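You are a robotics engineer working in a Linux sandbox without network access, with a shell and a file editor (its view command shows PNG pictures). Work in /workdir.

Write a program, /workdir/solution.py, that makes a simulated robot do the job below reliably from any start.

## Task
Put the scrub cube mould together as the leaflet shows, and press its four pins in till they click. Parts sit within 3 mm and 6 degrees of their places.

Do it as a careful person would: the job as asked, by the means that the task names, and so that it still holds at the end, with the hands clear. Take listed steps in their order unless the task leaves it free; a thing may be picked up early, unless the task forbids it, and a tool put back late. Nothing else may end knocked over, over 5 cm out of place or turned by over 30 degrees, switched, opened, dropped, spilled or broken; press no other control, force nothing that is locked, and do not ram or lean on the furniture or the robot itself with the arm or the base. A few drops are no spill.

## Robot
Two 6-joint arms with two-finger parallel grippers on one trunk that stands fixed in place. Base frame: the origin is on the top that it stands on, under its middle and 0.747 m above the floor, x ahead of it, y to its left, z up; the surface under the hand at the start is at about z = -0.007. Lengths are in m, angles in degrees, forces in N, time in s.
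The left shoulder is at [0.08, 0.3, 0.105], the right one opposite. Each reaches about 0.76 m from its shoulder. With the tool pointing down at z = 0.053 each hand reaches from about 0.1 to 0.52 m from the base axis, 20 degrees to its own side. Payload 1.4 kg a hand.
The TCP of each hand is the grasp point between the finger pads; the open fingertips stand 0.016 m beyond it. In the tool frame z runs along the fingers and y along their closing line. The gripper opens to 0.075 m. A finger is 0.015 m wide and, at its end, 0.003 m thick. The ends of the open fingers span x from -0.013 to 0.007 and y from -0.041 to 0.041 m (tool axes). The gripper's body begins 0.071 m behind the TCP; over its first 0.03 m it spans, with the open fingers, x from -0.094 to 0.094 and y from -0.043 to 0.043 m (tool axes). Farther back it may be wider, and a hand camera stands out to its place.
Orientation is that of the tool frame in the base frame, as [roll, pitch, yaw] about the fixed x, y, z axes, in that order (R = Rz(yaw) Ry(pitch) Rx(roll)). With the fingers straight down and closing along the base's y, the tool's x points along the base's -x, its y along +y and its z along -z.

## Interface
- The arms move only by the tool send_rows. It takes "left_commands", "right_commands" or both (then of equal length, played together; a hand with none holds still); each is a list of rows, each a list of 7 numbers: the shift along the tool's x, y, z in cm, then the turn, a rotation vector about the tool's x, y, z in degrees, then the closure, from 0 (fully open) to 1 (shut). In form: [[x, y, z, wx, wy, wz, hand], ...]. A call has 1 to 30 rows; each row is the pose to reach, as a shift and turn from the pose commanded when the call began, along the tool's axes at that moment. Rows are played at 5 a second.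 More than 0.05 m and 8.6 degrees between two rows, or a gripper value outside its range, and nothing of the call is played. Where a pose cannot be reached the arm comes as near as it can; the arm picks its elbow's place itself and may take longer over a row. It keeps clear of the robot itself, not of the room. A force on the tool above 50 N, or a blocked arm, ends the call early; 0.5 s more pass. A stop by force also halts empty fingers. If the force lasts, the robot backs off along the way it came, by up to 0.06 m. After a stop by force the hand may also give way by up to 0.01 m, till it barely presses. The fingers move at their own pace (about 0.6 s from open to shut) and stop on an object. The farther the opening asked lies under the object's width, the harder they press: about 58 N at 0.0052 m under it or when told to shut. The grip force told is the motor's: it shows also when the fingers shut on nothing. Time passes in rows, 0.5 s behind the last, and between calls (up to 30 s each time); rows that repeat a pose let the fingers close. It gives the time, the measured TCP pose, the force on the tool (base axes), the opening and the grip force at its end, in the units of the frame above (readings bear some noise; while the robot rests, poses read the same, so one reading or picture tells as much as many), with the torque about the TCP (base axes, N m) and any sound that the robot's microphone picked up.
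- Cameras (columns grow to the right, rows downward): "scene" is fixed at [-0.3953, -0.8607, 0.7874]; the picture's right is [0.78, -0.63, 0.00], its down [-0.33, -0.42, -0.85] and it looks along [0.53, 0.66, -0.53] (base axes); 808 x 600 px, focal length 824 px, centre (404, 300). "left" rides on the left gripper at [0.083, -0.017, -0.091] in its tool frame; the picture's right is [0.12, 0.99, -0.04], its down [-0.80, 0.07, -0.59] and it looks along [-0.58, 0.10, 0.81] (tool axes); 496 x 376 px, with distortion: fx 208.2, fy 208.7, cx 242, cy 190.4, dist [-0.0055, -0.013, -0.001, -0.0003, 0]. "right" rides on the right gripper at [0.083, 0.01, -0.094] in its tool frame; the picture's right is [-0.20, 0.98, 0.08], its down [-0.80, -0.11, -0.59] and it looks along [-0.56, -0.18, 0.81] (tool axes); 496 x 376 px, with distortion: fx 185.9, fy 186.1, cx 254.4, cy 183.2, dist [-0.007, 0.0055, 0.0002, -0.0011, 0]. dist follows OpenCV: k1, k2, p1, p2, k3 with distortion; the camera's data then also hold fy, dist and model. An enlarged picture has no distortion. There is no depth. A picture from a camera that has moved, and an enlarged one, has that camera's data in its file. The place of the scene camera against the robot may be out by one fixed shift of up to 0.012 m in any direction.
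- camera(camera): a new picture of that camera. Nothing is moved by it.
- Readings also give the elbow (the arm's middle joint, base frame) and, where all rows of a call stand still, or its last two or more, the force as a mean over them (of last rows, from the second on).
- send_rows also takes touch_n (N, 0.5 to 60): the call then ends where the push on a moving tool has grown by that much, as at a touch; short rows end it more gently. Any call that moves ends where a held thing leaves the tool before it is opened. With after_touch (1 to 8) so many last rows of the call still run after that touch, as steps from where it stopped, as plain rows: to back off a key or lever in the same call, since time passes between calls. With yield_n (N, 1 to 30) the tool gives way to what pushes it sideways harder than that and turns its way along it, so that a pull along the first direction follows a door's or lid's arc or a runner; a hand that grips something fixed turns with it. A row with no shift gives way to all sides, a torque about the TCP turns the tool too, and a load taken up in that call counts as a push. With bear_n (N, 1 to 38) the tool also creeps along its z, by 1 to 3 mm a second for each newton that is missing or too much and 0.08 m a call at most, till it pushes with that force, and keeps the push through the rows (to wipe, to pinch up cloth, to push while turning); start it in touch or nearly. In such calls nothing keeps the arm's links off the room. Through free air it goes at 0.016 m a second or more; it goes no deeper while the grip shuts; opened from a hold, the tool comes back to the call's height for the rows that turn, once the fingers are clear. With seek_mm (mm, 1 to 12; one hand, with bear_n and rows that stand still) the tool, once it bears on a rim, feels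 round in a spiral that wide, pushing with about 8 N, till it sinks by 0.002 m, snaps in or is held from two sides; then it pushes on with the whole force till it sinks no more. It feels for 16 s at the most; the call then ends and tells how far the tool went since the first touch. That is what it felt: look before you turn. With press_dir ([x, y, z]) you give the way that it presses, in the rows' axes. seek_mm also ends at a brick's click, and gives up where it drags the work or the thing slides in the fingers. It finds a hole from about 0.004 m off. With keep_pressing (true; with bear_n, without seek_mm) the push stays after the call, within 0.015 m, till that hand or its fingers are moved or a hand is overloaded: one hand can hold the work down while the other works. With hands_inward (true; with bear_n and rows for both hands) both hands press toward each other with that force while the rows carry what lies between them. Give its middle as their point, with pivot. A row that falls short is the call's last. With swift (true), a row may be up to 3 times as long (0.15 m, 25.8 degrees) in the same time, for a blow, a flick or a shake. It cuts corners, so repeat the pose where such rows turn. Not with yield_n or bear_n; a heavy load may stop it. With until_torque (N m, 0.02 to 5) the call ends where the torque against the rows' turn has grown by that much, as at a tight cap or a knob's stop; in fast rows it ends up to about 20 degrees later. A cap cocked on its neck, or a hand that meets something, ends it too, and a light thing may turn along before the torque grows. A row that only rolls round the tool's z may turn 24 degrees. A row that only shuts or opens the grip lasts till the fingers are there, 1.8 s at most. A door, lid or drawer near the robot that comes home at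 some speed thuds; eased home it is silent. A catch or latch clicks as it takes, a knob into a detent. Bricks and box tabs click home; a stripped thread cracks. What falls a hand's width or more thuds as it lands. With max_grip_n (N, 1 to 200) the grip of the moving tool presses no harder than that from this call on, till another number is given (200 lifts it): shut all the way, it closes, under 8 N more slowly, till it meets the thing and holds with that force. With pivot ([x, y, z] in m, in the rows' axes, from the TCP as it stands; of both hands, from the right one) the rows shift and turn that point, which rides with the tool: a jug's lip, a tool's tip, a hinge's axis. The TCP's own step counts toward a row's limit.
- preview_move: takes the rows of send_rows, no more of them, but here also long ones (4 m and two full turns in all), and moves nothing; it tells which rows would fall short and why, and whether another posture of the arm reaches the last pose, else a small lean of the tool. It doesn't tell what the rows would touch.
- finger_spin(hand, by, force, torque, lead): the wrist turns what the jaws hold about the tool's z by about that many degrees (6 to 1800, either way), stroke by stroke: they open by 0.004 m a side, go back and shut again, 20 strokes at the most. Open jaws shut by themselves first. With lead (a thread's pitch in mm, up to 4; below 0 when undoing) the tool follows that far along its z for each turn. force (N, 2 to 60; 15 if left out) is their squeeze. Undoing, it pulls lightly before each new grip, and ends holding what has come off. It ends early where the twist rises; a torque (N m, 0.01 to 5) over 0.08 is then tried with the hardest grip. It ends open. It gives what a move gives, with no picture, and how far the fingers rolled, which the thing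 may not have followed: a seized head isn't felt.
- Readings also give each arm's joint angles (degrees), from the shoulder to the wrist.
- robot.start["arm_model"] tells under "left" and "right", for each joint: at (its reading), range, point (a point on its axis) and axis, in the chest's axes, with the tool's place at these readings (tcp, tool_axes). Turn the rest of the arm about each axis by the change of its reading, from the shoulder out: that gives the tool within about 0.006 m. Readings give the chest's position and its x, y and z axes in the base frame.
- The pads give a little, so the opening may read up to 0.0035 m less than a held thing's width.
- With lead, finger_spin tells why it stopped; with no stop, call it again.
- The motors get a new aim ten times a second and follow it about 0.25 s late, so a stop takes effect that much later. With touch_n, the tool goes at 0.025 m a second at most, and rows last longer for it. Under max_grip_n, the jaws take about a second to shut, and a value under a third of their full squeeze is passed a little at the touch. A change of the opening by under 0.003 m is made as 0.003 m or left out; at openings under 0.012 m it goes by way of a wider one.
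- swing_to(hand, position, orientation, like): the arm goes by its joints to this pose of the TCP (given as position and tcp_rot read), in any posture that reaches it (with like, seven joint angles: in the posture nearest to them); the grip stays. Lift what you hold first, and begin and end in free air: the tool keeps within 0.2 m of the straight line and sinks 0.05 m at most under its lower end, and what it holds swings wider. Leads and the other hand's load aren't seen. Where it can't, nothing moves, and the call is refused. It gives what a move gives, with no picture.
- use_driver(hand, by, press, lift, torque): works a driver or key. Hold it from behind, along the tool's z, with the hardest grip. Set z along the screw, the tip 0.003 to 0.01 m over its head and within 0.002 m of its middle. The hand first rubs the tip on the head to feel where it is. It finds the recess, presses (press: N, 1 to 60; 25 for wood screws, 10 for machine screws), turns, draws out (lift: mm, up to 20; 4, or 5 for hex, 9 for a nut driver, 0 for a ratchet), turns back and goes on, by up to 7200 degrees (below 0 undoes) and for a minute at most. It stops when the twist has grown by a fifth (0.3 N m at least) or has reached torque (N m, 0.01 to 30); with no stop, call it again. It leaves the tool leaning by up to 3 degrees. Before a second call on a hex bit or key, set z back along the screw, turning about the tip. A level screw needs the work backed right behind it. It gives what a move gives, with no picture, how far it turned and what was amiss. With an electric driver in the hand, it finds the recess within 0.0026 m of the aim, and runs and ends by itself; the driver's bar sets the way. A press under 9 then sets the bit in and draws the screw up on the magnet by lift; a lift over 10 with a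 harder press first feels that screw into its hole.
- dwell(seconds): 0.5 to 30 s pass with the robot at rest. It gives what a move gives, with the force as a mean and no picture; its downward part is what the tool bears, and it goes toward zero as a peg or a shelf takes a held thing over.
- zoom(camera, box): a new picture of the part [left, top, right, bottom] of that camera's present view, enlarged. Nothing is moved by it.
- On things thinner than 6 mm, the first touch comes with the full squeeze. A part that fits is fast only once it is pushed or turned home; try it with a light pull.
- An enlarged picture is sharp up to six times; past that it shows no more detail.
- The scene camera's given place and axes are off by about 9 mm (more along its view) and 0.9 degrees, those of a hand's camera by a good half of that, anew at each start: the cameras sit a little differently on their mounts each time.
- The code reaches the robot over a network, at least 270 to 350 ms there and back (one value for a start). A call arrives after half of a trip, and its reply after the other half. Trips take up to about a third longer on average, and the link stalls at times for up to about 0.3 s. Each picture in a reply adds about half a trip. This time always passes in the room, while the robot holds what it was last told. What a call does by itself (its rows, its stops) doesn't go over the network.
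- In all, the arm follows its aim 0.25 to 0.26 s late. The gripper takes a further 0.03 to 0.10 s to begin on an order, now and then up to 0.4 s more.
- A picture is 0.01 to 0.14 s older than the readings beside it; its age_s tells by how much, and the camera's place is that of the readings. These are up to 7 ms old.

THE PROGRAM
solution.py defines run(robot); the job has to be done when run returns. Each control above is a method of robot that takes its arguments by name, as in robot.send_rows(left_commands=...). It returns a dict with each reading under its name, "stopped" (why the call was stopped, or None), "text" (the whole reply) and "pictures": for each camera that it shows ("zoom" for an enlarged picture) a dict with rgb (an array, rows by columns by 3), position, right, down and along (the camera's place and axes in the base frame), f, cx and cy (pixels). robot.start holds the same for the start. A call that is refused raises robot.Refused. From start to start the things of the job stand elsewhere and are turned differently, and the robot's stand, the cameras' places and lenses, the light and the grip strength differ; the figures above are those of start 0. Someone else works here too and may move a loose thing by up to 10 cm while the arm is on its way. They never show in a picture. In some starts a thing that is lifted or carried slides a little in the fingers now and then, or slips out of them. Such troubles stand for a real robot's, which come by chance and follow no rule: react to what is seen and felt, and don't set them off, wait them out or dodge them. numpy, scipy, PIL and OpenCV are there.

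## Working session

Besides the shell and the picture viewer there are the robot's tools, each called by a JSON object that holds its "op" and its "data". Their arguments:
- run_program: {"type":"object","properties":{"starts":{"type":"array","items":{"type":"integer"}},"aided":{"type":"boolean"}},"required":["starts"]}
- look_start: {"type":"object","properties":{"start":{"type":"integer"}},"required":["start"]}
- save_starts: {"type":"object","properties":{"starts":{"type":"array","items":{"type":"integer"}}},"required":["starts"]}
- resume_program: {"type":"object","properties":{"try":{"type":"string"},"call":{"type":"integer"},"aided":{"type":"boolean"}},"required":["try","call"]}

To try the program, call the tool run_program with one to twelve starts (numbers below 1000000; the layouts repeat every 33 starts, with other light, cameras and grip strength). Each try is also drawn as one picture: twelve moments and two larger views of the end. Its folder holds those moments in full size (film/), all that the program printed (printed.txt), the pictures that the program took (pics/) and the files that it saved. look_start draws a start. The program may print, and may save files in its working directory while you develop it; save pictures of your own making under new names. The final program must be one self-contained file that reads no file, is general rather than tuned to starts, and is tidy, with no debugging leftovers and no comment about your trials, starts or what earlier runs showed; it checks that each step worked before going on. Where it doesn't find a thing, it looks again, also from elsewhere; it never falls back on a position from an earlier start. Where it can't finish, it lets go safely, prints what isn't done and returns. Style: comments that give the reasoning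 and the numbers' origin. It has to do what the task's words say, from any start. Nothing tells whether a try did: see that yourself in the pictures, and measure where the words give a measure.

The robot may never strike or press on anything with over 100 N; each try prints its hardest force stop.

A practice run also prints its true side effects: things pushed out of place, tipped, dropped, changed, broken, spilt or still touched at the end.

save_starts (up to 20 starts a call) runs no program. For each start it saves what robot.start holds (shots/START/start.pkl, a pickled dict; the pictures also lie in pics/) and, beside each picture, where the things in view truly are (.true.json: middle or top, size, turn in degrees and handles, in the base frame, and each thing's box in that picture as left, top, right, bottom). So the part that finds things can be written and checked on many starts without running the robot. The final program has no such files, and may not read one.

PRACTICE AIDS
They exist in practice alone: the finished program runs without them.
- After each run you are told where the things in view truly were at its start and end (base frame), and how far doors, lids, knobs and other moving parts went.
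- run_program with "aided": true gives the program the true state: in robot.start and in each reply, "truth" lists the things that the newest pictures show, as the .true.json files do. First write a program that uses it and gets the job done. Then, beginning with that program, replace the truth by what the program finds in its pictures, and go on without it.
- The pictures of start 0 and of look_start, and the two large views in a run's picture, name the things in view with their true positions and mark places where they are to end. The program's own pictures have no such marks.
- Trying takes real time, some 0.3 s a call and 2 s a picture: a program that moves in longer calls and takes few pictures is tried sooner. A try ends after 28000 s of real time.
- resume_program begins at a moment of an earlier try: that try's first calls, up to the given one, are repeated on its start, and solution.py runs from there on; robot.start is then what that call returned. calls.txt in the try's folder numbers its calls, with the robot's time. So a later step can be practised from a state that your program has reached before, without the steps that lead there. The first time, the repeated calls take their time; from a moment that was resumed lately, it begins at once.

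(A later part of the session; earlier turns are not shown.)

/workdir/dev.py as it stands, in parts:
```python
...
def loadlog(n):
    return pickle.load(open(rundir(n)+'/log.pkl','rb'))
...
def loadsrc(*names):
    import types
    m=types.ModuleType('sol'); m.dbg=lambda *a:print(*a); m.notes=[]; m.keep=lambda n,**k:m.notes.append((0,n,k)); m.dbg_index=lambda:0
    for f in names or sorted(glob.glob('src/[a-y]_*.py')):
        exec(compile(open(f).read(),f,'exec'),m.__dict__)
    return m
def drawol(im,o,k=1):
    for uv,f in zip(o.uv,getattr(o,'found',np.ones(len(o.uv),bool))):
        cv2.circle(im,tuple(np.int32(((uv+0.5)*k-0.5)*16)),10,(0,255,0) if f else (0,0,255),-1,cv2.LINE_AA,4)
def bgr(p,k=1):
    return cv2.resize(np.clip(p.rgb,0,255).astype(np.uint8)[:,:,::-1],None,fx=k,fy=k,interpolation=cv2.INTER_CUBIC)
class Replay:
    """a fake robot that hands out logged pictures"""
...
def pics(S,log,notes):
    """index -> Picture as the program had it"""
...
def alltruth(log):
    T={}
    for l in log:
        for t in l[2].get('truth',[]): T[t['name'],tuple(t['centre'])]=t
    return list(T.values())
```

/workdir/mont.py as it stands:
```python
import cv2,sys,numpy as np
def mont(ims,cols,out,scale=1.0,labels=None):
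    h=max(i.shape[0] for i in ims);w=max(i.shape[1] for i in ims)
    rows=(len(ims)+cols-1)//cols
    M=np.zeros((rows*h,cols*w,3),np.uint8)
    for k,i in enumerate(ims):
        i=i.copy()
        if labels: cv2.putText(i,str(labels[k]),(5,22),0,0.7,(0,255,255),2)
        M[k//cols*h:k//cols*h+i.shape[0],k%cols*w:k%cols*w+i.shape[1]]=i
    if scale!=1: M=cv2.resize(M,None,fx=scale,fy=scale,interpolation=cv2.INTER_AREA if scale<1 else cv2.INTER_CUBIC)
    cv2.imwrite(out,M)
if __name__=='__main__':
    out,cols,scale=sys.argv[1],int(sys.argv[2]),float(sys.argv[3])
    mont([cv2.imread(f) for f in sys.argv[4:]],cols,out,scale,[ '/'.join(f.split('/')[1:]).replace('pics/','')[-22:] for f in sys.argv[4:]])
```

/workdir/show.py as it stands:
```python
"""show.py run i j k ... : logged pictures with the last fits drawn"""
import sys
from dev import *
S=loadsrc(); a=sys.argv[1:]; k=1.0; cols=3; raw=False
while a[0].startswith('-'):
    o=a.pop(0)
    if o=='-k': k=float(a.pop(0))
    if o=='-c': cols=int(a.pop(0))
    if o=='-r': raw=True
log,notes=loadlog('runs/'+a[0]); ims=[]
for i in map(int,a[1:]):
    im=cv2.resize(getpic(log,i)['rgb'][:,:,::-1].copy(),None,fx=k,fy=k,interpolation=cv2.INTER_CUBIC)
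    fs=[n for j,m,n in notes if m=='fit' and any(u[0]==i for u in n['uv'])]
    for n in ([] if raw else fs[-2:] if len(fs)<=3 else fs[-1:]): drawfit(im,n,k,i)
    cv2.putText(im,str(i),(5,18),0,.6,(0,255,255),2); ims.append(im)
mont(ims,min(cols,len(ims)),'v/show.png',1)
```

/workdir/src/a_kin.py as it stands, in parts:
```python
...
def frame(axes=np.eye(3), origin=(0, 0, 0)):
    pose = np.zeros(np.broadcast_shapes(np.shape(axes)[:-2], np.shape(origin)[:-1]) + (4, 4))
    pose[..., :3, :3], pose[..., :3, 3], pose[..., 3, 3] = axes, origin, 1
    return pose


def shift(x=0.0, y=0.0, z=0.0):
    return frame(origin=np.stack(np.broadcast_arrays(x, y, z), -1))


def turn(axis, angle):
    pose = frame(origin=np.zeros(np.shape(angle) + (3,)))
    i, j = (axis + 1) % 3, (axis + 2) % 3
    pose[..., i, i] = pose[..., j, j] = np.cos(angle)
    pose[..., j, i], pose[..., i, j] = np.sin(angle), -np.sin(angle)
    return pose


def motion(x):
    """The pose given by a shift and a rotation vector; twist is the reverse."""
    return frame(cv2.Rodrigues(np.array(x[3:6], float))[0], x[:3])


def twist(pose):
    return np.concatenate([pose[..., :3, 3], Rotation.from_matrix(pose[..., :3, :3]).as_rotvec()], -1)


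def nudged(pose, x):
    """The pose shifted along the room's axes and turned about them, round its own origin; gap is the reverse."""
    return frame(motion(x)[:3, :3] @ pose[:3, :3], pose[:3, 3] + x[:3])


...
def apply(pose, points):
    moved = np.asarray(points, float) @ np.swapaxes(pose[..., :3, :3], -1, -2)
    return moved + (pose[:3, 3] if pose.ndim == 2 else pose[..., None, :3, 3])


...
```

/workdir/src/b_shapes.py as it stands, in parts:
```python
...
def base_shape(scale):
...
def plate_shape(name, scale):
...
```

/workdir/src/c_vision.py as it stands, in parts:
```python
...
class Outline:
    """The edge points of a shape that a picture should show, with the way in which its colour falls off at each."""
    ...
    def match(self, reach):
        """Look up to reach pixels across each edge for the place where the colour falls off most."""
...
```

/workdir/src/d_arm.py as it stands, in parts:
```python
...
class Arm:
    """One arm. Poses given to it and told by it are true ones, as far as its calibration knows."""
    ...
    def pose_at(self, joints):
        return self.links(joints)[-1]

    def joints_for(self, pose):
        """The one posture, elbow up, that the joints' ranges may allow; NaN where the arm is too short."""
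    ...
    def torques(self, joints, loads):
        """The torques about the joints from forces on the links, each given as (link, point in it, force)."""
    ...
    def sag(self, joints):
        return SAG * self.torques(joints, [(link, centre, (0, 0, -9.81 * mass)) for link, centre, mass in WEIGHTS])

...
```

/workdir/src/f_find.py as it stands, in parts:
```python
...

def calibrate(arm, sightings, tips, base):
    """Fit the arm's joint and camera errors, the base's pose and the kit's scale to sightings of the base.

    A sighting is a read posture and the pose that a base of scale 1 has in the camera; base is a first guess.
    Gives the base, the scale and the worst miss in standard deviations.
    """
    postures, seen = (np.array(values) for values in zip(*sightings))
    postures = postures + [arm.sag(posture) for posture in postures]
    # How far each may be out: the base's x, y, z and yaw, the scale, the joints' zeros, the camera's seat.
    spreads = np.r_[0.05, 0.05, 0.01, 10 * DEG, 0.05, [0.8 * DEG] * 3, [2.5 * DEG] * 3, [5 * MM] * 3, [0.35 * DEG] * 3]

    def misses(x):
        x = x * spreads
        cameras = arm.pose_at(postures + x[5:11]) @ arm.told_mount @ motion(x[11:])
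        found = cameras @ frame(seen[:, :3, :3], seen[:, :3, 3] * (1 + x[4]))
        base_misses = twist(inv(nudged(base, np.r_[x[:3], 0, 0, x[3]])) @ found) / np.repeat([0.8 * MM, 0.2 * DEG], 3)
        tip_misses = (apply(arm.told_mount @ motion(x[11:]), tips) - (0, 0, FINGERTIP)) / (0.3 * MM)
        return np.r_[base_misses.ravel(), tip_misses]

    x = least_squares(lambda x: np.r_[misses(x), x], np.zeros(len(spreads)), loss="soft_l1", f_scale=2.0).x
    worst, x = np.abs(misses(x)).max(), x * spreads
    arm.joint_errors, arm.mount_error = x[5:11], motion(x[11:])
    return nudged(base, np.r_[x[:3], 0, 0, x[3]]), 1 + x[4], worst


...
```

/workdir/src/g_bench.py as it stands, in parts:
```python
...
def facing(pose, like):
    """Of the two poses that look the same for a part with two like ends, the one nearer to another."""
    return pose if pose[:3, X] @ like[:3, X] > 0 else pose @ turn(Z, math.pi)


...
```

View /workdir/v/show.png

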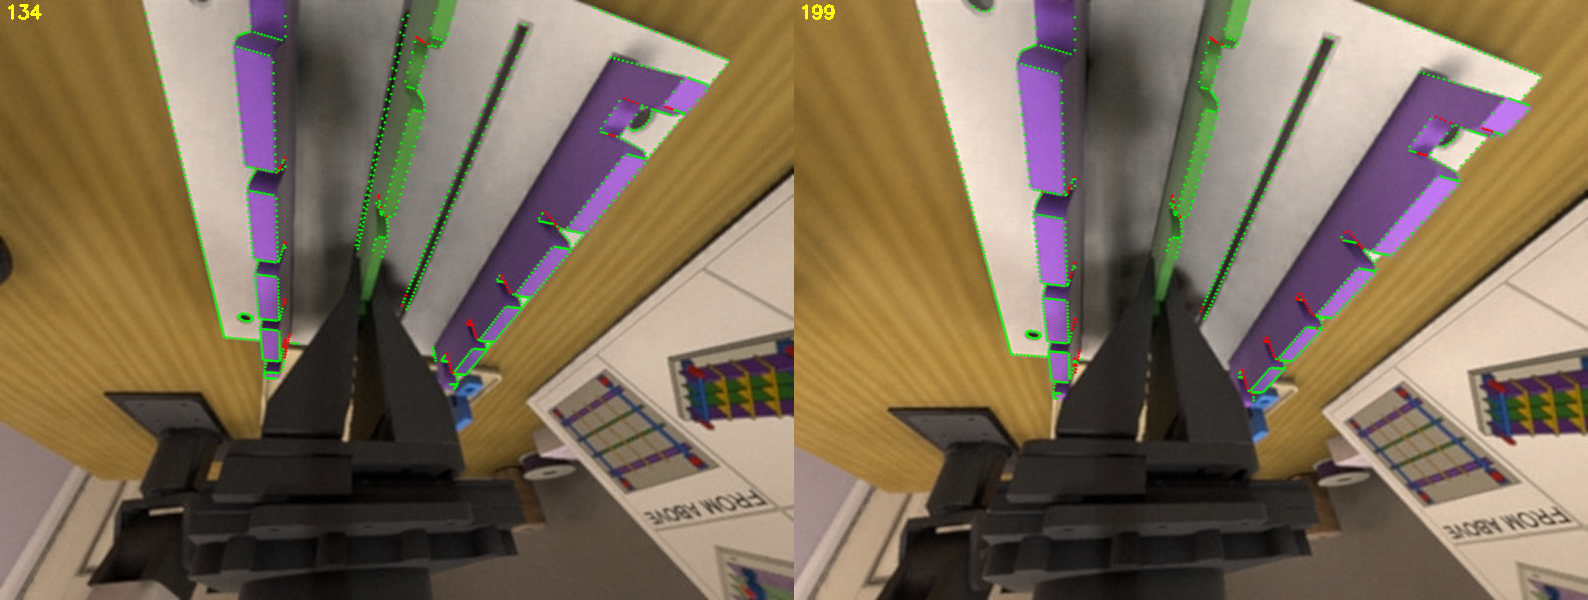

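```bash
cd /workdir && cat > exp/s1.py <<'E'
import sys,re,glob,numpy as np
np.set_printoptions(precision=2,suppress=True,linewidth=200)
def arr(l,k=1): return np.array(re.findall(r'\[([^\]]*)\]',l)[k].split(),float)
for d in sorted(glob.glob('runs/%s_*'%sys.argv[1])):
    print(d); H=[]
    for l in open(d+'/printed.txt'):
        if ' MOVE ' in l: name=' '.join(l.split()[2:5]); lean=re.search(r'lean (\d+)',l).group(1); H=[]
        if ' held [' in l: H.append(arr(l))
        if '   at [' in l:
            a=arr(l); print('  %-22s'%name,lean,'held y,roll,yaw',np.mean(H,0)[[1,3,5]],'at',a)
E
python3 exp/s1.py 014
```

```text
runs/014_start0
  side wall left         10 held y,roll,yaw [ 0.01  0.17 -0.09] at [-1.43 -0.49  2.47 -1.47 -0.5  -1.27]
  side wall left         0 held y,roll,yaw [-0.07 -0.06  0.08] at [ 0.61 -0.56  1.5   0.61 -0.14  0.77]
  long divider left      0 held y,roll,yaw [0.02 0.09 0.06] at [-0.35 -0.51 -0.19 -0.35  0.2  -0.27]
  long divider left      0 held y,roll,yaw [0.01 0.02 0.04] at [ 0.27 -0.14 -0.62  0.27 -0.23 -0.01]
runs/014_start1
  side wall left         10 held y,roll,yaw [ 0.03 -0.17  0.34] at [-0.21 -0.67  0.43 -0.21  0.35 -0.37]
  side wall left         0 held y,roll,yaw [ 0.12 -0.2   0.44] at [-2.33  1.6  10.01 -2.34  1.22  8.97]
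  side wall left         0 held y,roll,yaw [ 0.14 -0.16  0.49] at [-1.24 -0.8   1.72 -1.26  0.48 -0.2 ]
  long divider left      0 held y,roll,yaw [ 0.26 -0.02  0.59] at [ 3.46 -1.9   7.49  3.4  -2.21 12.39]
  long divider left      0 held y,roll,yaw [ 0.26 -0.02  0.58] at [-0.82 -1.02  5.95 -0.85  0.44  2.87]
  long divider left      0 held y,roll,yaw [ 0.25 -0.02  0.59] at [ 3.06 -1.59  9.21  3.04 -1.95 11.85]
  long divider left      0 held y,roll,yaw [ 0.26 -0.02  0.6 ] at [-0.79 -1.08  5.28 -0.8   0.47  3.94]
  long divider left      0 held y,roll,yaw [ 0.25 -0.01  0.61] at [-1.23 -1.02  5.23 -1.23  0.42  4.49]
  long divider left      0 held y,roll,yaw [ 0.25 -0.01  0.6 ] at [ 1.91  0.94 10.68  1.91 -0.03 10.3 ]
  long divider left      0 held y,roll,yaw [ 0.26 -0.01  0.61] at [ 1.16 -1.16  1.76  1.15  0.38  1.75]
runs/014_start2
  side wall left         0 held y,roll,yaw [0.15 0.26 0.3 ] at [-1.86  2.02 10.91 -1.87  1.52  8.76]
  side wall left         0 held y,roll,yaw [0.12 0.23 0.27] at [ 0.29  0.16  0.28  0.25 -0.34  4.06]
  side wall left         0 held y,roll,yaw [0.11 0.23 0.25] at [-0.77  0.1   0.54 -0.77 -0.04  0.51]
  side wall left         0 held y,roll,yaw [ 0.   -0.11  0.22] at [ 0.39 -0.48  0.43  0.39 -0.29 -0.24]
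  long divider left      0 held y,roll,yaw [ 0.   -0.    0.16] at [0.59 0.07 0.38 0.59 0.83 1.26]
  long divider left      0 held y,roll,yaw [ 0.06 -0.1   0.17] at [-0.14 -0.56  1.01 -0.14 -0.25  1.26]
runs/014_start3
  side wall left         0 held y,roll,yaw [-0.04  0.16 -0.11] at [-0.67  0.05  0.08 -0.67 -0.18 -0.4 ]
  side wall left         0 held y,roll,yaw [-0.18 -0.13 -0.06] at [-0.35 -0.17  0.13 -0.35 -0.24 -0.12]
  long divider left      0 held y,roll,yaw [-0.14  0.03 -0.02] at [-0.18  0.19  0.16 -0.18  0.15 -0.4 ]
  long divider left      0 held y,roll,yaw [-0.15  0.05 -0.02] at [-0.16  0.02  0.52 -0.16 -0.19  0.66]
runs/014_start4
  side wall left         0 held y,roll,yaw [-0.23 -0.13 -0.1 ] at [-0.29 -0.3  -0.16 -0.3  -0.84 -2.25]
runs/014_start5
  side wall left         0 held y,roll,yaw [0.24 0.2  0.24] at [-0.72  0.33  0.17 -0.72 -0.   -0.62]
  side wall left         0 held y,roll,yaw [ 0.2  -0.16  0.36] at [-1.66  2.29 11.06 -1.67  1.83  9.24]
  side wall left         0 held y,roll,yaw [ 0.23 -0.14  0.38] at [-2.48 -2.05 11.38 -2.5  -1.93  8.42]
  side wall left         0 held y,roll,yaw [ 0.25 -0.1   0.41] at [-0.29  2.02 10.99 -0.3   1.83  9.46]
  side wall left         0 held y,roll,yaw [ 0.27 -0.09  0.41] at [-0.48 -0.53  0.65 -0.48  0.39  1.02]
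  long divider left      0 held y,roll,yaw [0.25 0.03 0.49] at [-0.14  0.15  0.69 -0.14  0.55 -0.06]
  long divider left      0 held y,roll,yaw [0.27 0.04 0.47] at [ 0.71 -0.57  0.22  0.71  0.05  1.61]
runs/014_start6
  side wall left         10 held y,roll,yaw [0.05 0.27 0.18] at [-0.11  0.17  0.3  -0.11  0.56 -0.47]
  side wall left         0 held y,roll,yaw [-0.04 -0.05  0.36] at [-0.31 -0.02  0.65 -0.32  0.22  0.06]
  long divider left      0 held y,roll,yaw [-0.02 -0.01  0.34] at [ 0.36  0.22  0.72  0.36 -0.06  0.82]
runs/014_start7
  side wall left         0 held y,roll,yaw [0.09 0.05 0.13] at [-0.89  0.23  0.34 -0.9  -0.34 -0.75]
  side wall left         0 held y,roll,yaw [-0.03 -0.2   0.04] at [-0.9   1.57 10.   -0.91  1.33  8.08]
  side wall left         0 held y,roll,yaw [-0.04 -0.14  0.05] at [-0.26 -0.45  0.58 -0.26 -0.29  1.54]
  long divider left      0 held y,roll,yaw [0.03 0.01 0.15] at [0.02 0.06 0.35 0.02 0.01 0.03]
  long divider left      0 held y,roll,yaw [0.05 0.   0.14] at [ 1.24  1.95 10.02  1.24  1.05 10.43]
  long divider left      0 held y,roll,yaw [0.05 0.01 0.14] at [ 0.31  0.02  0.12  0.3  -0.28  1.39]
```

```bash
cd /workdir && cat exp/f3.py; cut -c1-160 runs/014_start5/printed.txt | sed 's/ *$//' | awk -F'[][]' '$2>68 && $2<125' | grep -v "mould \[\|held"
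```

```text
import sys; sys.path.insert(0,'.')
from dev import *
from scipy.spatial.transform import Rotation as R
S=loadsrc(); np.set_printoptions(precision=2)
log=[]
for r in sys.argv[1].split(','):
    l,notes=loadlog('runs/'+r); off=len(log)-1 if log else 0; log+=l[1:] if log else l
hand=sys.argv[2]; a,b=int(sys.argv[3])+off,int(sys.argv[4])+off
rb=Replay(log)
arm=S.Arm(rb,hand); cmd=None; rec=[]
for i,(n,kw,r) in enumerate(log):
    tag='idle'
    if n=='swing_to' and kw['hand']==hand:
        cmd=S.frame(R.from_euler('xyz',kw['orientation'],degrees=True).as_matrix(),kw['position'])
    elif n=='send_rows' and hand+'_commands' in kw:
        row=np.array(kw[hand+'_commands'][-1]); cmd=cmd@S.motion(np.r_[row[:3]/100,row[3:6]*S.DEG]); tag='mv%2d'%len(kw[hand+'_commands'])
    if n=='zoom': continue
    arm.read(r)
    if a<=i<=b and tag!='idle': print(i-off,tag,r.get('time_s'),'cmd',cmd[:3,3]*1000,'off',S.gap(cmd,arm.reading)[:3]*1000,(arm.joints_for(arm.reading)-arm.joints_for(cmd))/S.DEG,np.array(r[hand+'_joint angles'])[S.JOINTS]-arm.joints_for(cmd)/S.DEG,r[hand+'_force'])
[70] MOVE side wall left -0.1 [437.26 337.16   0.23] lean 0 [  0.    67.14 -10.61]
[73] refit [-2.76 -2.08 -1.83  0.08  0.09  0.04] 0.78
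[75] refit [ 0.3  -1.14  0.35 -0.05  0.05 -0.12] 0.84
[75]    steer [0.09 1.19 1.57]
[76]    steer [-0.07  1.14  1.41]
[77] gripped 10.3 [-0.15  1.31  0.41  0.08 -0.28  0.23]
[83]    steer [-2.27 -0.73  3.85 -2.62 -0.72  0.58]
[85]    steer [ 0.33  0.6  -0.88 -0.19  0.65 -1.8 ]
[87]    at [-1.66  2.29 11.06 -1.67  1.83  9.24] [ 3.7 -4.3 10.3]
[90]    steer [ 2.32  0.46  0.76  1.87  0.51 -0.73]
[92]    steer [ 1.64  0.77  0.54  1.41  0.79 -1.17]
[94]    steer [-0.67  0.84  0.28  1.25  0.64 -1.34]
[96]    steer [-0.91  0.36  0.58 -0.34  0.3  -2.15]
[98]    at [-2.48 -2.05 11.38 -2.5  -1.93  8.42] [ 2.8 -3.7  8.2]
[101]    steer [ 1.55 -0.49  1.23  1.43 -0.47  2.01]
[103]    steer [ 1.01 -0.14  0.58  0.99 -0.14  2.03]
[105]    steer [-0.49  1.15 -0.43 -0.58  1.16 -0.02]
[107]    steer [-0.5   1.22  0.01 -0.32  1.2  -0.45]
[109]    steer [-0.62  1.18 -0.18 -0.26  1.15 -0.43]
[112]    at [-0.29  2.02 10.99 -0.3   1.83  9.46] [ 0.9 -1.4  7.3]
[115]    steer [-1.05 -0.06 -1.26 -1.36 -0.03 -2.48]
[117]    steer [-0.57  0.56  1.14 -1.05  0.6  -1.4 ]
[119]    steer [-0.59  0.08 -0.   -0.06  0.02  0.52]
[121]    at [-0.48 -0.53  0.65 -0.48  0.39  1.02] [-4.5  3.6  0.6]
```

```bash
cd /workdir && sed -i "s/,np.array(r\[hand+'_joint angles'\])\[S.JOINTS\]-arm.joints_for(cmd)\/S.DEG,/,'q',arm.joints_for(arm.reading)\/S.DEG,/" exp/f3.py && python3 exp/f3.py 014_start5 left 79 122
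```

```text
79 mv20 188.7 cmd [366.47 222.3  252.39] off [ 0.23  1.1  -0.89] [-0.18  0.07  0.11 -0.    0.07  0.09] q [13.34  4.06 71.06 81.29 90.1   5.26] [-0.8, 0.2, 0.1]
80 mv20 193.5 cmd [372.29  76.96 102.68] off [-3.09 -2.36  4.22] [ 0.47 -0.47 -0.31  0.46 -0.14  0.63] q [ 41.97  26.99  75.11  74.7   90.98 -55.73] [0.5, 0.2, 0.1]
82 mv 5 196.1 cmd [371.23  78.53  67.14] off [-2.13 -0.93  1.06] [ 0.18 -0.17 -0.04  0.3  -0.28  0.21] q [ 41.61  27.6   83.04  66.82  90.87 -55.99] [0.9, -1.7, 1.0]
84 mv 1 197.7 cmd [373.09  79.65  65.37] off [-1.29 -0.05 -0.87] [0.25 0.15 0.04 0.17 0.3  0.18] q [ 41.15  27.65  83.8   65.78  90.88 -56.45] [-6.4, 3.9, -1.6]
86 mv 7 200.6 cmd [373.09  79.65  45.77] off [ 0.21 -0.05 15.23] [ 0.26 -0.56 -2.57  3.13  0.66  0.18] q [ 41.16  27.68  84.59  64.59  91.24 -56.45] [3.7, -4.3, 10.3]
88 mv 1 202.3 cmd [373.24  80.13  65.94] off [-1.84  2.27 -3.14] [-0.09  0.02  0.72 -0.15 -0.04 -0.06] q [ 41.09  27.56  84.41  65.58  91.38 -56.43] [-2.6, 2.0, -2.5]
89 mv 1 203.3 cmd [371.25  78.98  66.96] off [ 0.85 -1.18 -0.36] [ 0.15  0.16 -0.12 -0.16  0.21 -0.22] q [ 41.38  27.51  83.53  65.8   91.02 -56.42] [4.7, -3.2, 1.0]
91 mv 1 205.0 cmd [369.71  78.83  66.95] off [ 1.99 -0.63 -0.85] [-0.03  0.5  -0.51  0.1   0.17 -0.41] q [ 41.36  27.62  83.48  65.96  91.   -56.34] [1.5, -1.1, -0.3]
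93 mv 1 206.6 cmd [368.55  78.49  67.21] off [ 2.05 -0.29 -1.31] [-0.05  0.6  -0.54  0.09  0.28  0.01] q [ 41.48  27.58  83.61  65.94  91.11 -55.73] [2.5, -0.6, 0.5]
95 mv 1 208.4 cmd [368.35  78.15  67.64] off [ 1.35 -0.45 -1.84] [-0.02  0.68 -0.55  0.19  0.17  0.07] q [ 41.59  27.6   83.6   66.1   90.99 -56.01] [0.1, -0.8, -1.5]
97 mv 7 211.3 cmd [368.35  78.15  48.03] off [ 0.35  1.85 12.97] [-0.01 -0.94 -1.53  2.2   0.56  0.17] q [ 41.6   26.71  86.05  63.95  91.38 -55.92] [2.8, -3.7, 8.2]
99 mv 1 212.9 cmd [368.77  80.55  67.17] off [-0.77  2.85 -2.47] [-0.23 -0.05  0.66 -0.15 -0.01 -0.32] q [ 41.38  26.54  85.51  65.27  91.56 -56.15] [-0.3, 1.2, -3.2]
100 mv 1 214.0 cmd [371.94  78.36  67.72] off [1.56 0.84 0.08] [-0.26 -0.16  0.19 -0.36 -0.06 -0.17] q [ 40.87  27.23  83.57  65.7   90.51 -56.5 ] [-3.7, 3.8, -1.8]
102 mv 1 215.6 cmd [370.93  78.6   66.42] off [1.57 0.3  1.08] [-0.17 -0.07 -0.15 -0.05  0.02 -0.2 ] q [ 41.04  27.15  83.77  65.63  90.6  -56.44] [0.1, 0.6, -0.2]
104 mv 1 217.3 cmd [370.16  78.47  65.37] off [1.54 0.53 1.33] [-0.18  0.02 -0.32  0.18  0.05 -0.22] q [ 41.12  27.16  83.96  65.58  90.63 -56.37] [0.6, 0.0, -0.6]
106 mv 1 219.0 cmd [370.5   77.49  65.55] off [0.1  1.41 0.25] [-0.17 -0.06  0.03  0.2  -0.04 -0.33] q [ 41.2   27.29  83.97  65.74  90.55 -56.38] [-5.8, 6.4, -2.5]
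108 mv 1 220.6 cmd [370.78  76.6   65.73] off [ 0.62  2.4  -0.23] [-0.3  -0.16  0.3  -0.05  0.02 -0.33] q [ 41.13  27.36  83.95  65.62  90.61 -56.35] [-3.5, 2.6, -1.0]
110 mv 1 222.3 cmd [371.07  75.71  65.97] off [ 0.73  2.19 -0.07] [-0.3  -0.1   0.18  0.02  0.02 -0.24] q [ 41.22  27.58  83.52  65.82  90.61 -56.27] [-3.8, 4.1, -2.5]
111 mv 7 224.6 cmd [371.07  75.71  46.37] off [ 0.93  1.89 14.53] [ 0.12 -1.23 -1.38  2.02  0.99  0.13] q [ 41.63  27.18  85.38  63.68  91.58 -55.9 ] [0.9, -1.4, 7.3]
113 mv 1 226.3 cmd [371.85  78.3   65.72] off [-0.65  0.1  -3.52] [ 0.08 -0.    0.82 -0.79  0.05 -0.05] q [ 41.73  27.03  85.35  64.02  91.83 -55.91] [-1.1, 0.3, -2.4]
114 mv 1 227.4 cmd [369.62  78.56  66.75] off [-0.52  0.44 -2.35] [ 0.04 -0.03  0.6  -0.51  0.08 -0.01] q [ 41.48  27.09  84.65  65.27  90.93 -56.02] [3.9, -3.8, 0.1]
116 mv 1 229.1 cmd [370.64  78.79  68.26] off [-1.04  0.41 -2.26] [ 0.13 -0.1   0.69 -0.48  0.15 -0.08] q [ 41.45  27.13  84.23  65.7   91.01 -56.15] [0.6, -2.3, 0.5]
118 mv 1 230.8 cmd [371.33  78.74  68.36] off [-1.03  0.56 -2.26] [ 0.08  0.07  0.44 -0.23  0.11  0.06] q [ 41.16  27.08  84.2   65.58  90.54 -56.12] [-5.3, 4.7, -0.6]
120 mv 7 233.6 cmd [371.33  78.74  48.76] off [0.07 0.66 3.54] [-0.   -0.24 -0.43  0.65  0.19  0.08] q [ 41.08  27.47  86.79  62.3   90.62 -56.1 ] [-4.5, 3.6, 0.6]
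122 mv 1 235.3 cmd [371.47  79.74  52.2 ] off [-0.17  0.16  0.6 ] [-0.04 -0.2   0.14 -0.06 -0.11 -0.11] q [ 41.09  27.34  86.89  62.3   90.76 -56.09] [0.1, 0.4, -0.9]
```

```bash
cd /workdir && cat > exp/k12.py <<'E'
import sys; sys.path.insert(0,'.')
from dev import *
S=loadsrc(); np.set_printoptions(precision=2)
log,notes=loadlog('runs/014_start1'); P=pics(S,log,notes)
st=[k for i,n,k in notes if n=='state'][-1]; sc=st['job']['unit']/1e-3
sh={n:S.plate_shape(n,sc) for n in S.PLATES}; sh['base']=S.base_shape(sc)
i=199
F=[k for j,n,k in notes if n=='fit' and j==i]
held=F[0]['guess']@S.motion(F[0]['x'])@F[0]['members'][0][1]; base=F[-1]['guess']@S.motion(F[-1]['x'])
rel=S.inv(base)@held; print(S.twist(rel)/np.repeat([1e-3,S.DEG],3), F[0]['x'][6],F[-1]['x'][6]); print('cam in plate',S.apply(S.inv(held),P[i].pose[:3,3])*1000)
seat=S.facing(S.shift(0,-20.1*sc*1e-3,-10*sc*1e-3),rel)
ims=[]
for pose in (None,held,base@seat):
    im=bgr(P[i],5)
    if pose is not None: drawol(im,S.Outline(P[i],sh['long divider'],pose,[(sh['base'],base)]),5)
    ims.append(im[0:1000,950:1450])
mont(ims,3,'v/show.png',1)
E
python3 exp/k12.py
```

```text
[  -1.16  -18.54   -7.65   -0.01    1.03 -179.52] -0.056270119880256916 0.10996274349241643
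cam in plate [ 87.86  16.98 125.58]
```

View /workdir/v/show.png

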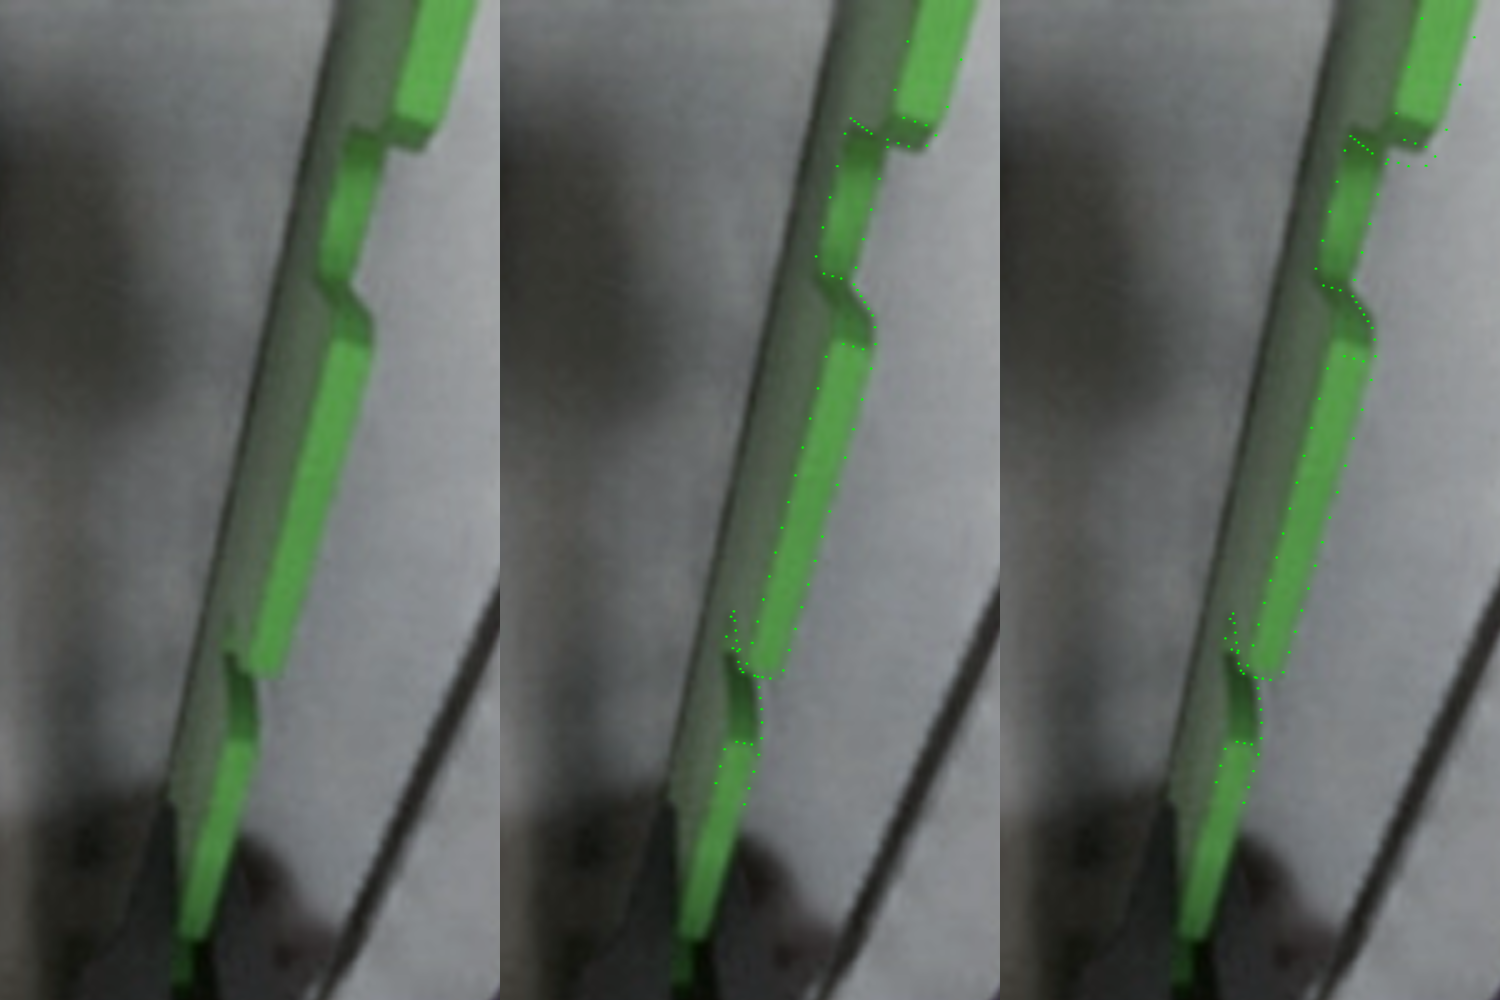

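```bash
cd /workdir && cat > exp/k13.py <<'E'
import sys; sys.path.insert(0,'.')
from dev import *
from scipy.optimize import least_squares
S=loadsrc(); np.set_printoptions(precision=3)
for run in sys.argv[1:]:
  log,notes=loadlog('runs/'+run); P=pics(S,log,notes)
  cal=[(i,k) for i,n,k in notes if n=='calib']; lo=0
  for hi,k in cal:
    sh=S.base_shape(1.0); O=[]
    for i in range(lo+1,hi+1):
        F=[f for j,n,f in notes if n=='fit' and j==i and f['members'][0][0]=='base']
        if not F: continue
        pose=F[-1]['guess']@S.motion(F[-1]['x']); o=S.Outline(P[i],sh,pose).match(2.5)
        O.append((S.inv(P[i].pose)@pose,o.points[o.found],o.normals[o.found],o.target[o.found],P[i]))
    lo=hi
    def res(x,free):
        r=[]; a=x[-7:]*free
        for n,(T,p,nm,t,pic) in enumerate(O):
            c=S.apply(T@S.motion(x[6*n:6*n+6]*1e-3),p); u=c[:,:2]/c[:,2:]
            u=u*(1+a[4]*.01*(u**2).sum(1,keepdims=True))
            uv=u*pic.f*(1+a[0]*.01)*(1,1+a[1]*.01)+pic.centre+a[2:4]
            r.append((uv*nm).sum(1)-t+x[-1])
        return np.concatenate(r+[x[-7:]*1e-3])
    for free in (0,1):
        s=least_squares(res,np.zeros(6*len(O)+7),args=(free,),loss='soft_l1',f_scale=.3)
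        print(run,k['hand'],'f %.1f'%O[0][4].f,O[0][4].centre,O[0][4].size,'cost %.1f'%s.cost,s.x[-7:] if free else '')
E
python3 exp/k13.py 014_start1 014_start5 014_start3
```

```text
014_start1 right f 199.0 [254.8 183.4] [496 375] cost 156.5 
014_start1 right f 199.0 [254.8 183.4] [496 375] cost 153.1 [-0.346  0.098  0.837 -2.667  0.661  0.    -0.055]
014_start1 left f 183.5 [239.6 183.5] [496 375] cost 142.2 
014_start1 left f 183.5 [239.6 183.5] [496 375] cost 141.2 [ 0.199  0.078  0.044 -1.17   0.37   0.    -0.075]
014_start5 right f 174.3 [240.7 186.7] [496 375] cost 157.9 
014_start5 right f 174.3 [240.7 186.7] [496 375] cost 153.2 [-0.608  0.129  0.123 -2.295  0.353  0.    -0.098]
014_start5 left f 193.8 [245.9 197.9] [496 375] cost 159.7 
014_start5 left f 193.8 [245.9 197.9] [496 375] cost 158.4 [-0.585 -0.023 -0.041 -1.184  0.301  0.    -0.083]
014_start3 right f 189.5 [254.7 181.1] [496 375] cost 169.6 
014_start3 right f 189.5 [254.7 181.1] [496 375] cost 167.7 [-0.597  0.094  0.363 -1.502  0.539  0.     0.003]
014_start3 left f 180.6 [249.7 196. ] [496 375] cost 142.6 
014_start3 left f 180.6 [249.7 196. ] [496 375] cost 141.4 [-0.124  0.041 -0.407 -1.043  0.312  0.    -0.112]
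```

```bash
cd /workdir && python3 - <<'E'
from dev import *
for s in range(8):
    log,notes=loadlog('runs/014_start%d'%s)
    T={t['name']:t['size'] for t in alltruth(log)}
    print(s,[round(k['scale'],4) for i,n,k in notes if n=='calib'],[ (n,T.get(n)) for n in ('mould base','side wall','long divider','end wall')], round(T['mould base'][0]/.2168,4),round(T['side wall'][0]/.1968,4))
E
cut -c1-160 runs/014_start6/printed.txt | sed 's/ *$//' | awk -F'[][]' '($2>45 && $2<56)||($2>115 && $2<205)' | grep -v "mould \[\|held\|steer" | head -70
```

```text
0 [np.float64(0.9466), np.float64(0.9534)] [('mould base', [0.204, 0.198, 0.017]), ('side wall', [0.185, 0.009, 0.043]), ('long divider', [0.185, 0.004, 0.043]), ('end wall', [0.191, 0.019, 0.034])] 0.941 0.94
1 [np.float64(0.9366), np.float64(0.9455)] [('mould base', [0.202, 0.196, 0.017]), ('side wall', [0.183, 0.009, 0.043]), ('long divider', [0.183, 0.004, 0.043]), ('end wall', [0.189, 0.019, 0.034])] 0.9317 0.9299
2 [np.float64(1.0336), np.float64(1.0266)] [('mould base', [0.221, 0.215, 0.018]), ('side wall', [0.201, 0.01, 0.047]), ('long divider', [0.201, 0.004, 0.047]), ('end wall', [0.207, 0.02, 0.037])] 1.0194 1.0213
3 [np.float64(1.0636), np.float64(1.0591)] [('mould base', [0.228, 0.222, 0.019]), ('side wall', [0.207, 0.011, 0.049]), ('long divider', [0.207, 0.004, 0.049]), ('end wall', [0.214, 0.021, 0.038])] 1.0517 1.0518
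4 [np.float64(1.019), np.float64(1.0233)] [('mould base', [0.219, 0.213, 0.018]), ('side wall', [0.199, 0.01, 0.047]), ('long divider', [0.199, 0.004, 0.047]), ('end wall', [0.205, 0.02, 0.037])] 1.0101 1.0112
5 [np.float64(1.0619), np.float64(1.0596)] [('mould base', [0.228, 0.222, 0.019]), ('side wall', [0.207, 0.011, 0.049]), ('long divider', [0.207, 0.004, 0.049]), ('end wall', [0.213, 0.021, 0.038])] 1.0517 1.0518
6 [np.float64(0.9348), np.float64(0.9331)] [('mould base', [0.202, 0.196, 0.017]), ('side wall', [0.183, 0.009, 0.043]), ('long divider', [0.183, 0.004, 0.043]), ('end wall', [0.189, 0.019, 0.034])] 0.9317 0.9299
7 [np.float64(0.9509), np.float64(0.965)] [('mould base', [0.206, 0.201, 0.017]), ('side wall', [0.187, 0.01, 0.044]), ('long divider', [0.187, 0.004, 0.044]), ('end wall', [0.193, 0.019, 0.034])] 0.9502 0.9502
[47]   plate side wall [290.09 246.09  -2.19] 95.3 score 1.00 share 0.93
[47]   plate side wall [330.54 249.88  -2.45] 95.5 score 0.90 share 0.74
[50]   plate side wall [287.22 247.56  -5.28] 95.3 score 0.76 share 0.76
[50]   plate side wall [327.21 251.68  -6.44] 95.1 score 0.65 share 0.81
[50]   plate side wall [294.53 137.69  -0.13] 94.6 score 0.48 share 0.43
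[50]   plate long divider [206.36 243.12  -0.22] 95.8 score 0.68 share 0.90
[50]   plate long divider [215.94 148.69   0.35] 95.7 score 0.44 share 0.79
[52]   plate side wall [289.13 246.07  -2.92] 95.5 score 0.96 share 0.88
[52]   plate side wall [330.15 250.    -1.87] 95.5 score 0.56 share 0.86
[54]   plate side wall [288.07 246.63  -3.86] 95.1 score 0.66 share 0.84
[54]   plate side wall [326.64 250.15  -2.92] 95.1 score 0.63 share 0.82
[119] MOVE long divider left -0.1 [206.36 243.12  -0.22] lean 0 [  0.   -18.77  -9.34]
[122] refit [ 1.61 -2.82 -1.11 -0.    0.13  0.37] 0.44
[122] SETBACK the long divider isn't where it was
[129]   plate side wall [202.69 -19.02   1.75] 95.9 score 0.99 share 0.75
[129]   plate side wall [320.48  -7.07   2.04] 95.7 score 0.71 share 0.78
[134]   plate side wall [317.98  -8.91  -0.19] 95.4 score 1.00 share 1.00
[137]   plate long divider [207.05 239.32  -0.93] 95.7 score 0.62 share 0.92
[139]   plate side wall [205.14 -50.51   0.37] 95.8 score 0.67 share 0.46
[139]   plate side wall [316.83  -3.22   0.22] 94.8 score 0.53 share 0.73
[139]   plate side wall [201.12 -97.33   0.09] 88.4 score 0.48 share 0.42
[141]   plate side wall [199.31 -17.59  -0.82] 95.9 score 0.87 share 0.94
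[141]   plate side wall [313.96  -5.54  -0.75] 95.2 score 0.57 share 0.83
[147]   plate side wall [202.94 -18.91   1.66] 95.9 score 0.95 share 0.81
[147]   plate side wall [320.41  -6.96   0.99] 95.6 score 0.65 share 0.77
[150]   plate side wall [319.14  -6.57   0.38] 95.6 score 0.95 share 0.86
[152] MOVE long divider left -0.1 [207.05 239.32  -0.93] lean 0 [  0.   -18.77  -9.34]
[156] refit [ 1.47 -1.93  0.47 -0.02  0.13  0.03] 0.62
[158] refit [ 1.26 -0.5  -1.79  0.04  0.14 -0.5 ] 0.79
[164] gripped 3.2 [ 0.43 -0.66 -0.63 -0.13  0.08  0.2 ]
[174]    at [ 0.36  0.22  0.72  0.36 -0.06  0.82] [ 1.7 -2.1  5.8]
[180]   plate side wall [319.37  -7.84   0.09] 95.6 score 1.00 share 0.99
[185]   plate side wall [200.88 -18.94  -1.92] 95.6 score 0.63 share 0.87
[185]   plate side wall [316.81  -3.25  -0.01] 94.6 score 0.54 share 0.72
[187]   plate side wall [202.39 -37.86   0.36] 95.8 score 0.89 share 0.71
[187]   plate side wall [315.04  -5.37  -0.94] 95.2 score 0.60 share 0.90
[193]   plate side wall [202.88 -18.93   1.64] 95.9 score 0.96 share 0.81
[193]   plate side wall [320.36  -6.83   0.77] 95.7 score 0.65 share 0.78
[193]   plate long divider [242.81 -14.97  -0.03] 95.8 score 0.48 share 0.93
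[196]   plate side wall [319.32  -6.82   0.33] 95.5 score 0.95 share 0.87
[198] SETBACK no long divider is to be seen
[202]   plate long divider [254.36 243.04   2.13] 95.6 score 0.51 share 0.97
[202]   plate long divider [246.13 -15.11   2.94] 95.6 score 0.42 share 0.82
```

```bash
cd /workdir && cat > exp/k14.py <<'E'
import sys; sys.path.insert(0,'.')
from dev import *
from scipy.optimize import least_squares
S=loadsrc(); np.set_printoptions(precision=3)
MM,DEG=S.MM,S.DEG
D=[]
for s in range(8):
  log,notes=loadlog('runs/014_start%d'%s); P=pics(S,log,notes)
  T={t['name']:t['size'] for t in alltruth(log)}; true=(T['mould base'][0]+T['side wall'][0]+T['mould base'][1]+T['end wall'][0])/(.2168+.1968+.2108+.2028)
  cal=[(i,k) for i,n,k in notes if n=='calib']; lo=0
  for hi,k in cal:
    sh=S.base_shape(1.0); O=[]
    for i in range(lo+1,hi+1):
        F=[f for j,n,f in notes if n=='fit' and j==i and f['members'][0][0]=='base']
        if not F: continue
        pose=F[-1]['guess']@S.motion(F[-1]['x']); pose=S.facing(pose,S.turn(2,-90*DEG)); o=S.Outline(P[i],sh,pose).match(2.5)
        O.append((S.inv(P[i].pose)@pose,o.points[o.found],o.normals[o.found],o.target[o.found],P[i].f,P[i].centre))
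    lo=hi
    D.append((S.Arm(Replay(log),k['hand']),O,k,true))
def calib(arm,post,seen,tips,base,g=1):
    post=post+[g*arm.sag(p) for p in post]
    spreads=np.r_[0.05,0.05,0.01,10*DEG,0.05,[0.8*DEG]*3,[2.5*DEG]*3,[5*MM]*3,[0.35*DEG]*3]
    def misses(x):
        x=x*spreads
        cameras=arm.pose_at(post+x[5:11])@arm.told_mount@S.motion(x[11:])
        found=cameras@S.frame(seen[:,:3,:3],seen[:,:3,3]*(1+x[4]))
        b=S.twist(S.inv(S.nudged(base,np.r_[x[:3],0,0,x[3]]))@found)/np.repeat([0.8*MM,0.2*DEG],3)
        return np.r_[b.ravel(),(S.apply(arm.told_mount@S.motion(x[11:]),tips)-(0,0,S.FINGERTIP))/(0.3*MM)]
    r=least_squares(lambda x:np.r_[misses(x),x],np.zeros(17),loss='soft_l1',f_scale=2.)
    return 1+r.x[4]*.05,r.cost,r.x*spreads
for a in [(0,0,0,0,0),(-.35,.07,0,-1.6,.42),(0,0,0,-1,0),(0,0,0,1,0),(-.5,0,0,0,0),(.5,0,0,0,0),(0,0,0,0,.4)]:
  for g in ((1,.5,1.5) if not any(a) else (1,)):
    out=[]
    for arm,O,k,true in D:
        seen=[]
        for T,p,nm,t,f,c0 in O:
            def res(x):
                c=S.apply(T@S.motion(x[:6]*1e-3),p); u=c[:,:2]/c[:,2:]
                u=u*(1+a[4]*.01*(u**2).sum(1,keepdims=True))
                return ((u*f*(1+a[0]*.01)*(1,1+a[1]*.01)+c0+a[2:4])*nm).sum(1)-t+x[6]
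            seen.append(T@S.motion(least_squares(res,np.zeros(7),loss='soft_l1',f_scale=.3).x[:6]*1e-3))
        sc,cost,x=calib(arm,np.array([s[0] for s in k['sightings']]),np.array(seen),k['tips'],k['base'],g)
        out.append((100*(sc/true-1),cost,*x[5:11]/DEG,*x[11:14]/MM,*x[14:]/DEG))
    print(a,g,np.mean(out,0),'sd',np.std(out,0)[0].round(2))
E
python3 exp/k14.py
```

```text
(0, 0, 0, 0, 0) 1 [ 0.851 30.719  0.    -0.233 -0.256 -0.392 -0.035 -0.331  0.108 -1.591  1.608  0.01  -0.1   -0.037] sd 0.44
(0, 0, 0, 0, 0) 0.5 [ 0.724 30.564  0.     0.101 -0.133 -0.373 -0.022 -0.329  0.1   -1.734  1.608 -0.067 -0.096 -0.034] sd 0.46
(0, 0, 0, 0, 0) 1.5 [ 0.981 32.113 -0.    -0.569 -0.374 -0.415 -0.049 -0.333  0.116 -1.449  1.608  0.086 -0.104 -0.04 ] sd 0.43
(-0.35, 0.07, 0, -1.6, 0.42) 1 [ 1.021 28.202 -0.    -0.327 -0.274 -0.236 -0.029 -0.344  0.108 -1.106  1.53   0.363 -0.094 -0.031] sd 0.47
(0, 0, 0, -1, 0) 1 [ 0.828 28.868 -0.    -0.326 -0.264 -0.279 -0.045 -0.295  0.104 -1.564  1.508  0.151 -0.092 -0.038] sd 0.44
(0, 0, 0, 1, 0) 1 [ 0.768 36.652  0.    -0.165 -0.247 -0.478 -0.03  -0.379  0.095 -1.442  1.862 -0.118 -0.106 -0.037] sd 0.47
(-0.5, 0, 0, 0, 0) 1 [ 1.287 32.029  0.    -0.179 -0.262 -0.423 -0.018 -0.378  0.112 -1.401  1.697  0.026 -0.105 -0.035] sd 0.48
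(0.5, 0, 0, 0, 0) 1 [ 0.402 30.434 -0.    -0.29  -0.248 -0.359 -0.055 -0.286  0.102 -1.756  1.543 -0.005 -0.094 -0.041] sd 0.4
(0, 0, 0, 0, 0.4) 1 [ 0.77  31.802  0.    -0.228 -0.255 -0.396 -0.027 -0.369  0.115 -1.254  1.662  0.121 -0.103 -0.036] sd 0.45
```

```bash
cd /workdir && cat > exp/k15.py <<'E'
import sys; sys.path.insert(0,'.')
from dev import *
from scipy.optimize import least_squares
from scipy.spatial.transform import Rotation as R
S=loadsrc(); np.set_printoptions(precision=2)
MM,DEG=S.MM,S.DEG
D=[]
for s in range(8):
  log,notes=loadlog('runs/014_start%d'%s)
  T={t['name']:t['size'] for t in alltruth(log)}; true=(T['mould base'][0]+T['side wall'][0]+T['mould base'][1]+T['end wall'][0])/(.2168+.1968+.2108+.2028)
  for hi,k in [(i,k) for i,n,k in notes if n=='calib']:
    hand=k['hand']; arm=S.Arm(Replay(log),hand); play=np.zeros(6); q=None; signs=[]
    for i,(n,kw,r) in enumerate(log[:hi+1]):
        if n=='swing_to' and kw['hand']==hand:
            cmd=S.frame(R.from_euler('xyz',kw['orientation'],degrees=True).as_matrix(),kw['position']); q=arm.joints_for(cmd)
        elif n=='send_rows' and hand+'_commands' in kw:
            for row in np.array(kw[hand+'_commands']):
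                c=cmd@S.motion(np.r_[row[:3]/100,row[3:6]*S.DEG]); q2=arm.joints_for(c); play=np.clip(play+(q2-q)/(1*DEG),-1,1); q=q2
            cmd=c
        elif n=='zoom' and kw['camera']==hand: signs.append(play)
    post=np.array([s[0] for s in k['sightings']]); seen=np.array([s[1] for s in k['sightings']])
    tq=np.array([arm.torques(p,[(l,c,(0,0,-9.81*m)) for l,c,m in S.WEIGHTS]) for p in post])
    D.append((arm,post,seen,k['tips'],k['base'],true,np.array(signs),tq))
spreads=np.r_[0.05,0.05,0.01,10*DEG,0.05,[0.8*DEG]*3,[2.5*DEG]*3,[5*MM]*3,[0.35*DEG]*3]
def misses(x,g,d,fix):
    arm,post,seen,tips,base,true,signs,tq=d
    x=x*spreads
    q=post+x[5:11]+tq*(S.SAG+g[6:12]*DEG)-signs*g[:6]*DEG+(post-post.mean(0))*g[12:18]*.01+np.tanh(tq/.1)*g[18:24]*DEG
    cameras=arm.pose_at(q)@arm.told_mount@S.motion(x[11:])
    found=cameras@S.frame(seen[:,:3,:3],seen[:,:3,3]*(true if fix else 1+x[4]))
    b=S.twist(S.inv(S.nudged(base,np.r_[x[:3],0,0,x[3]]))@found)/np.repeat([0.8*MM,0.2*DEG],3)
    return np.r_[b.ravel(),(S.apply(arm.told_mount@S.motion(x[11:]),tips)-(0,0,S.FINGERTIP))/(0.3*MM),x/spreads]
def solve(mask,fix=False):
    g=np.zeros(24); X=np.zeros((len(D),17)); idx=np.flatnonzero(mask)
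    for it in range(4):
        H=np.eye(len(idx))/.5**2; b=g[idx]/.5**2; st=[]
        for d,x in zip(D,X):
            r=misses(x,g,d,fix); A=np.stack([(misses(x+e,g,d,fix)-r)/1e-4 for e in 1e-4*np.eye(17)],1)
            B=np.stack([(misses(x,g+e,d,fix)-r)/1e-4 for e in 1e-4*np.eye(24)[idx]],1) if len(idx) else np.zeros((len(r),0))
            Pn=np.linalg.pinv(A); Q=np.eye(len(r))-A@Pn; H=H+B.T@Q@B; b=b+B.T@Q@r; st.append((Pn,r,B))
        dg=-np.linalg.solve(H,b); g[idx]+=dg
        for x,(Pn,r,B) in zip(X,st): x-=Pn@(r+B@dg)
    e=np.array([100*((1+x[4]*.05)/d[5]-1) for d,x in zip(D,X)])
    print('cost %.1f'%np.mean([(misses(x,g,d,fix)**2).sum()/2 for d,x in zip(D,X)]),'scale %.2f sd %.2f'%(e.mean(),e.std()),g.reshape(4,6).tolist() and g.reshape(4,6)[mask.reshape(4,6).any(1)].ravel())
m=np.zeros(24,bool); solve(m)
m[0]=1; solve(m)
m[:6]=1; solve(m)
m[6:12]=1; solve(m)
m[18:24]=1; solve(m)
m[12:18]=1; solve(m)
E
python3 exp/k15.py
```

```text
cost 37.2 scale 0.82 sd 0.41 []
cost 34.7 scale 0.84 sd 0.30 [0.11 0.   0.   0.   0.   0.  ]
cost 33.6 scale 0.96 sd 0.36 [ 0.09  0.01 -0.03  0.04 -0.06 -0.  ]
cost 30.6 scale 1.26 sd 0.34 [ 0.09 -0.02 -0.03 -0.01 -0.01 -0.01  0.   -0.02  0.1   0.14 -0.43  0.  ]
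cost 26.2 scale 1.34 sd 0.40 [ 0.11 -0.02 -0.02  0.   -0.   -0.01  0.   -0.    0.52 -0.34 -0.6   0.    0.    0.04 -2.9   0.2   0.08  0.  ]
cost 23.8 scale 1.45 sd 0.35 [ 0.13 -0.02 -0.01  0.03  0.01  0.05  0.    0.04  0.42  0.05 -0.17  0.    0.55 -0.03  0.64  1.27  0.68 -0.02  0.    0.05 -2.24  0.14  0.04  0.  ]
```

```bash
cd /workdir && python3 show.py -k 1.3 -c 2 -r 014_start6 47 52 122 137
```

```text
(no output)
```

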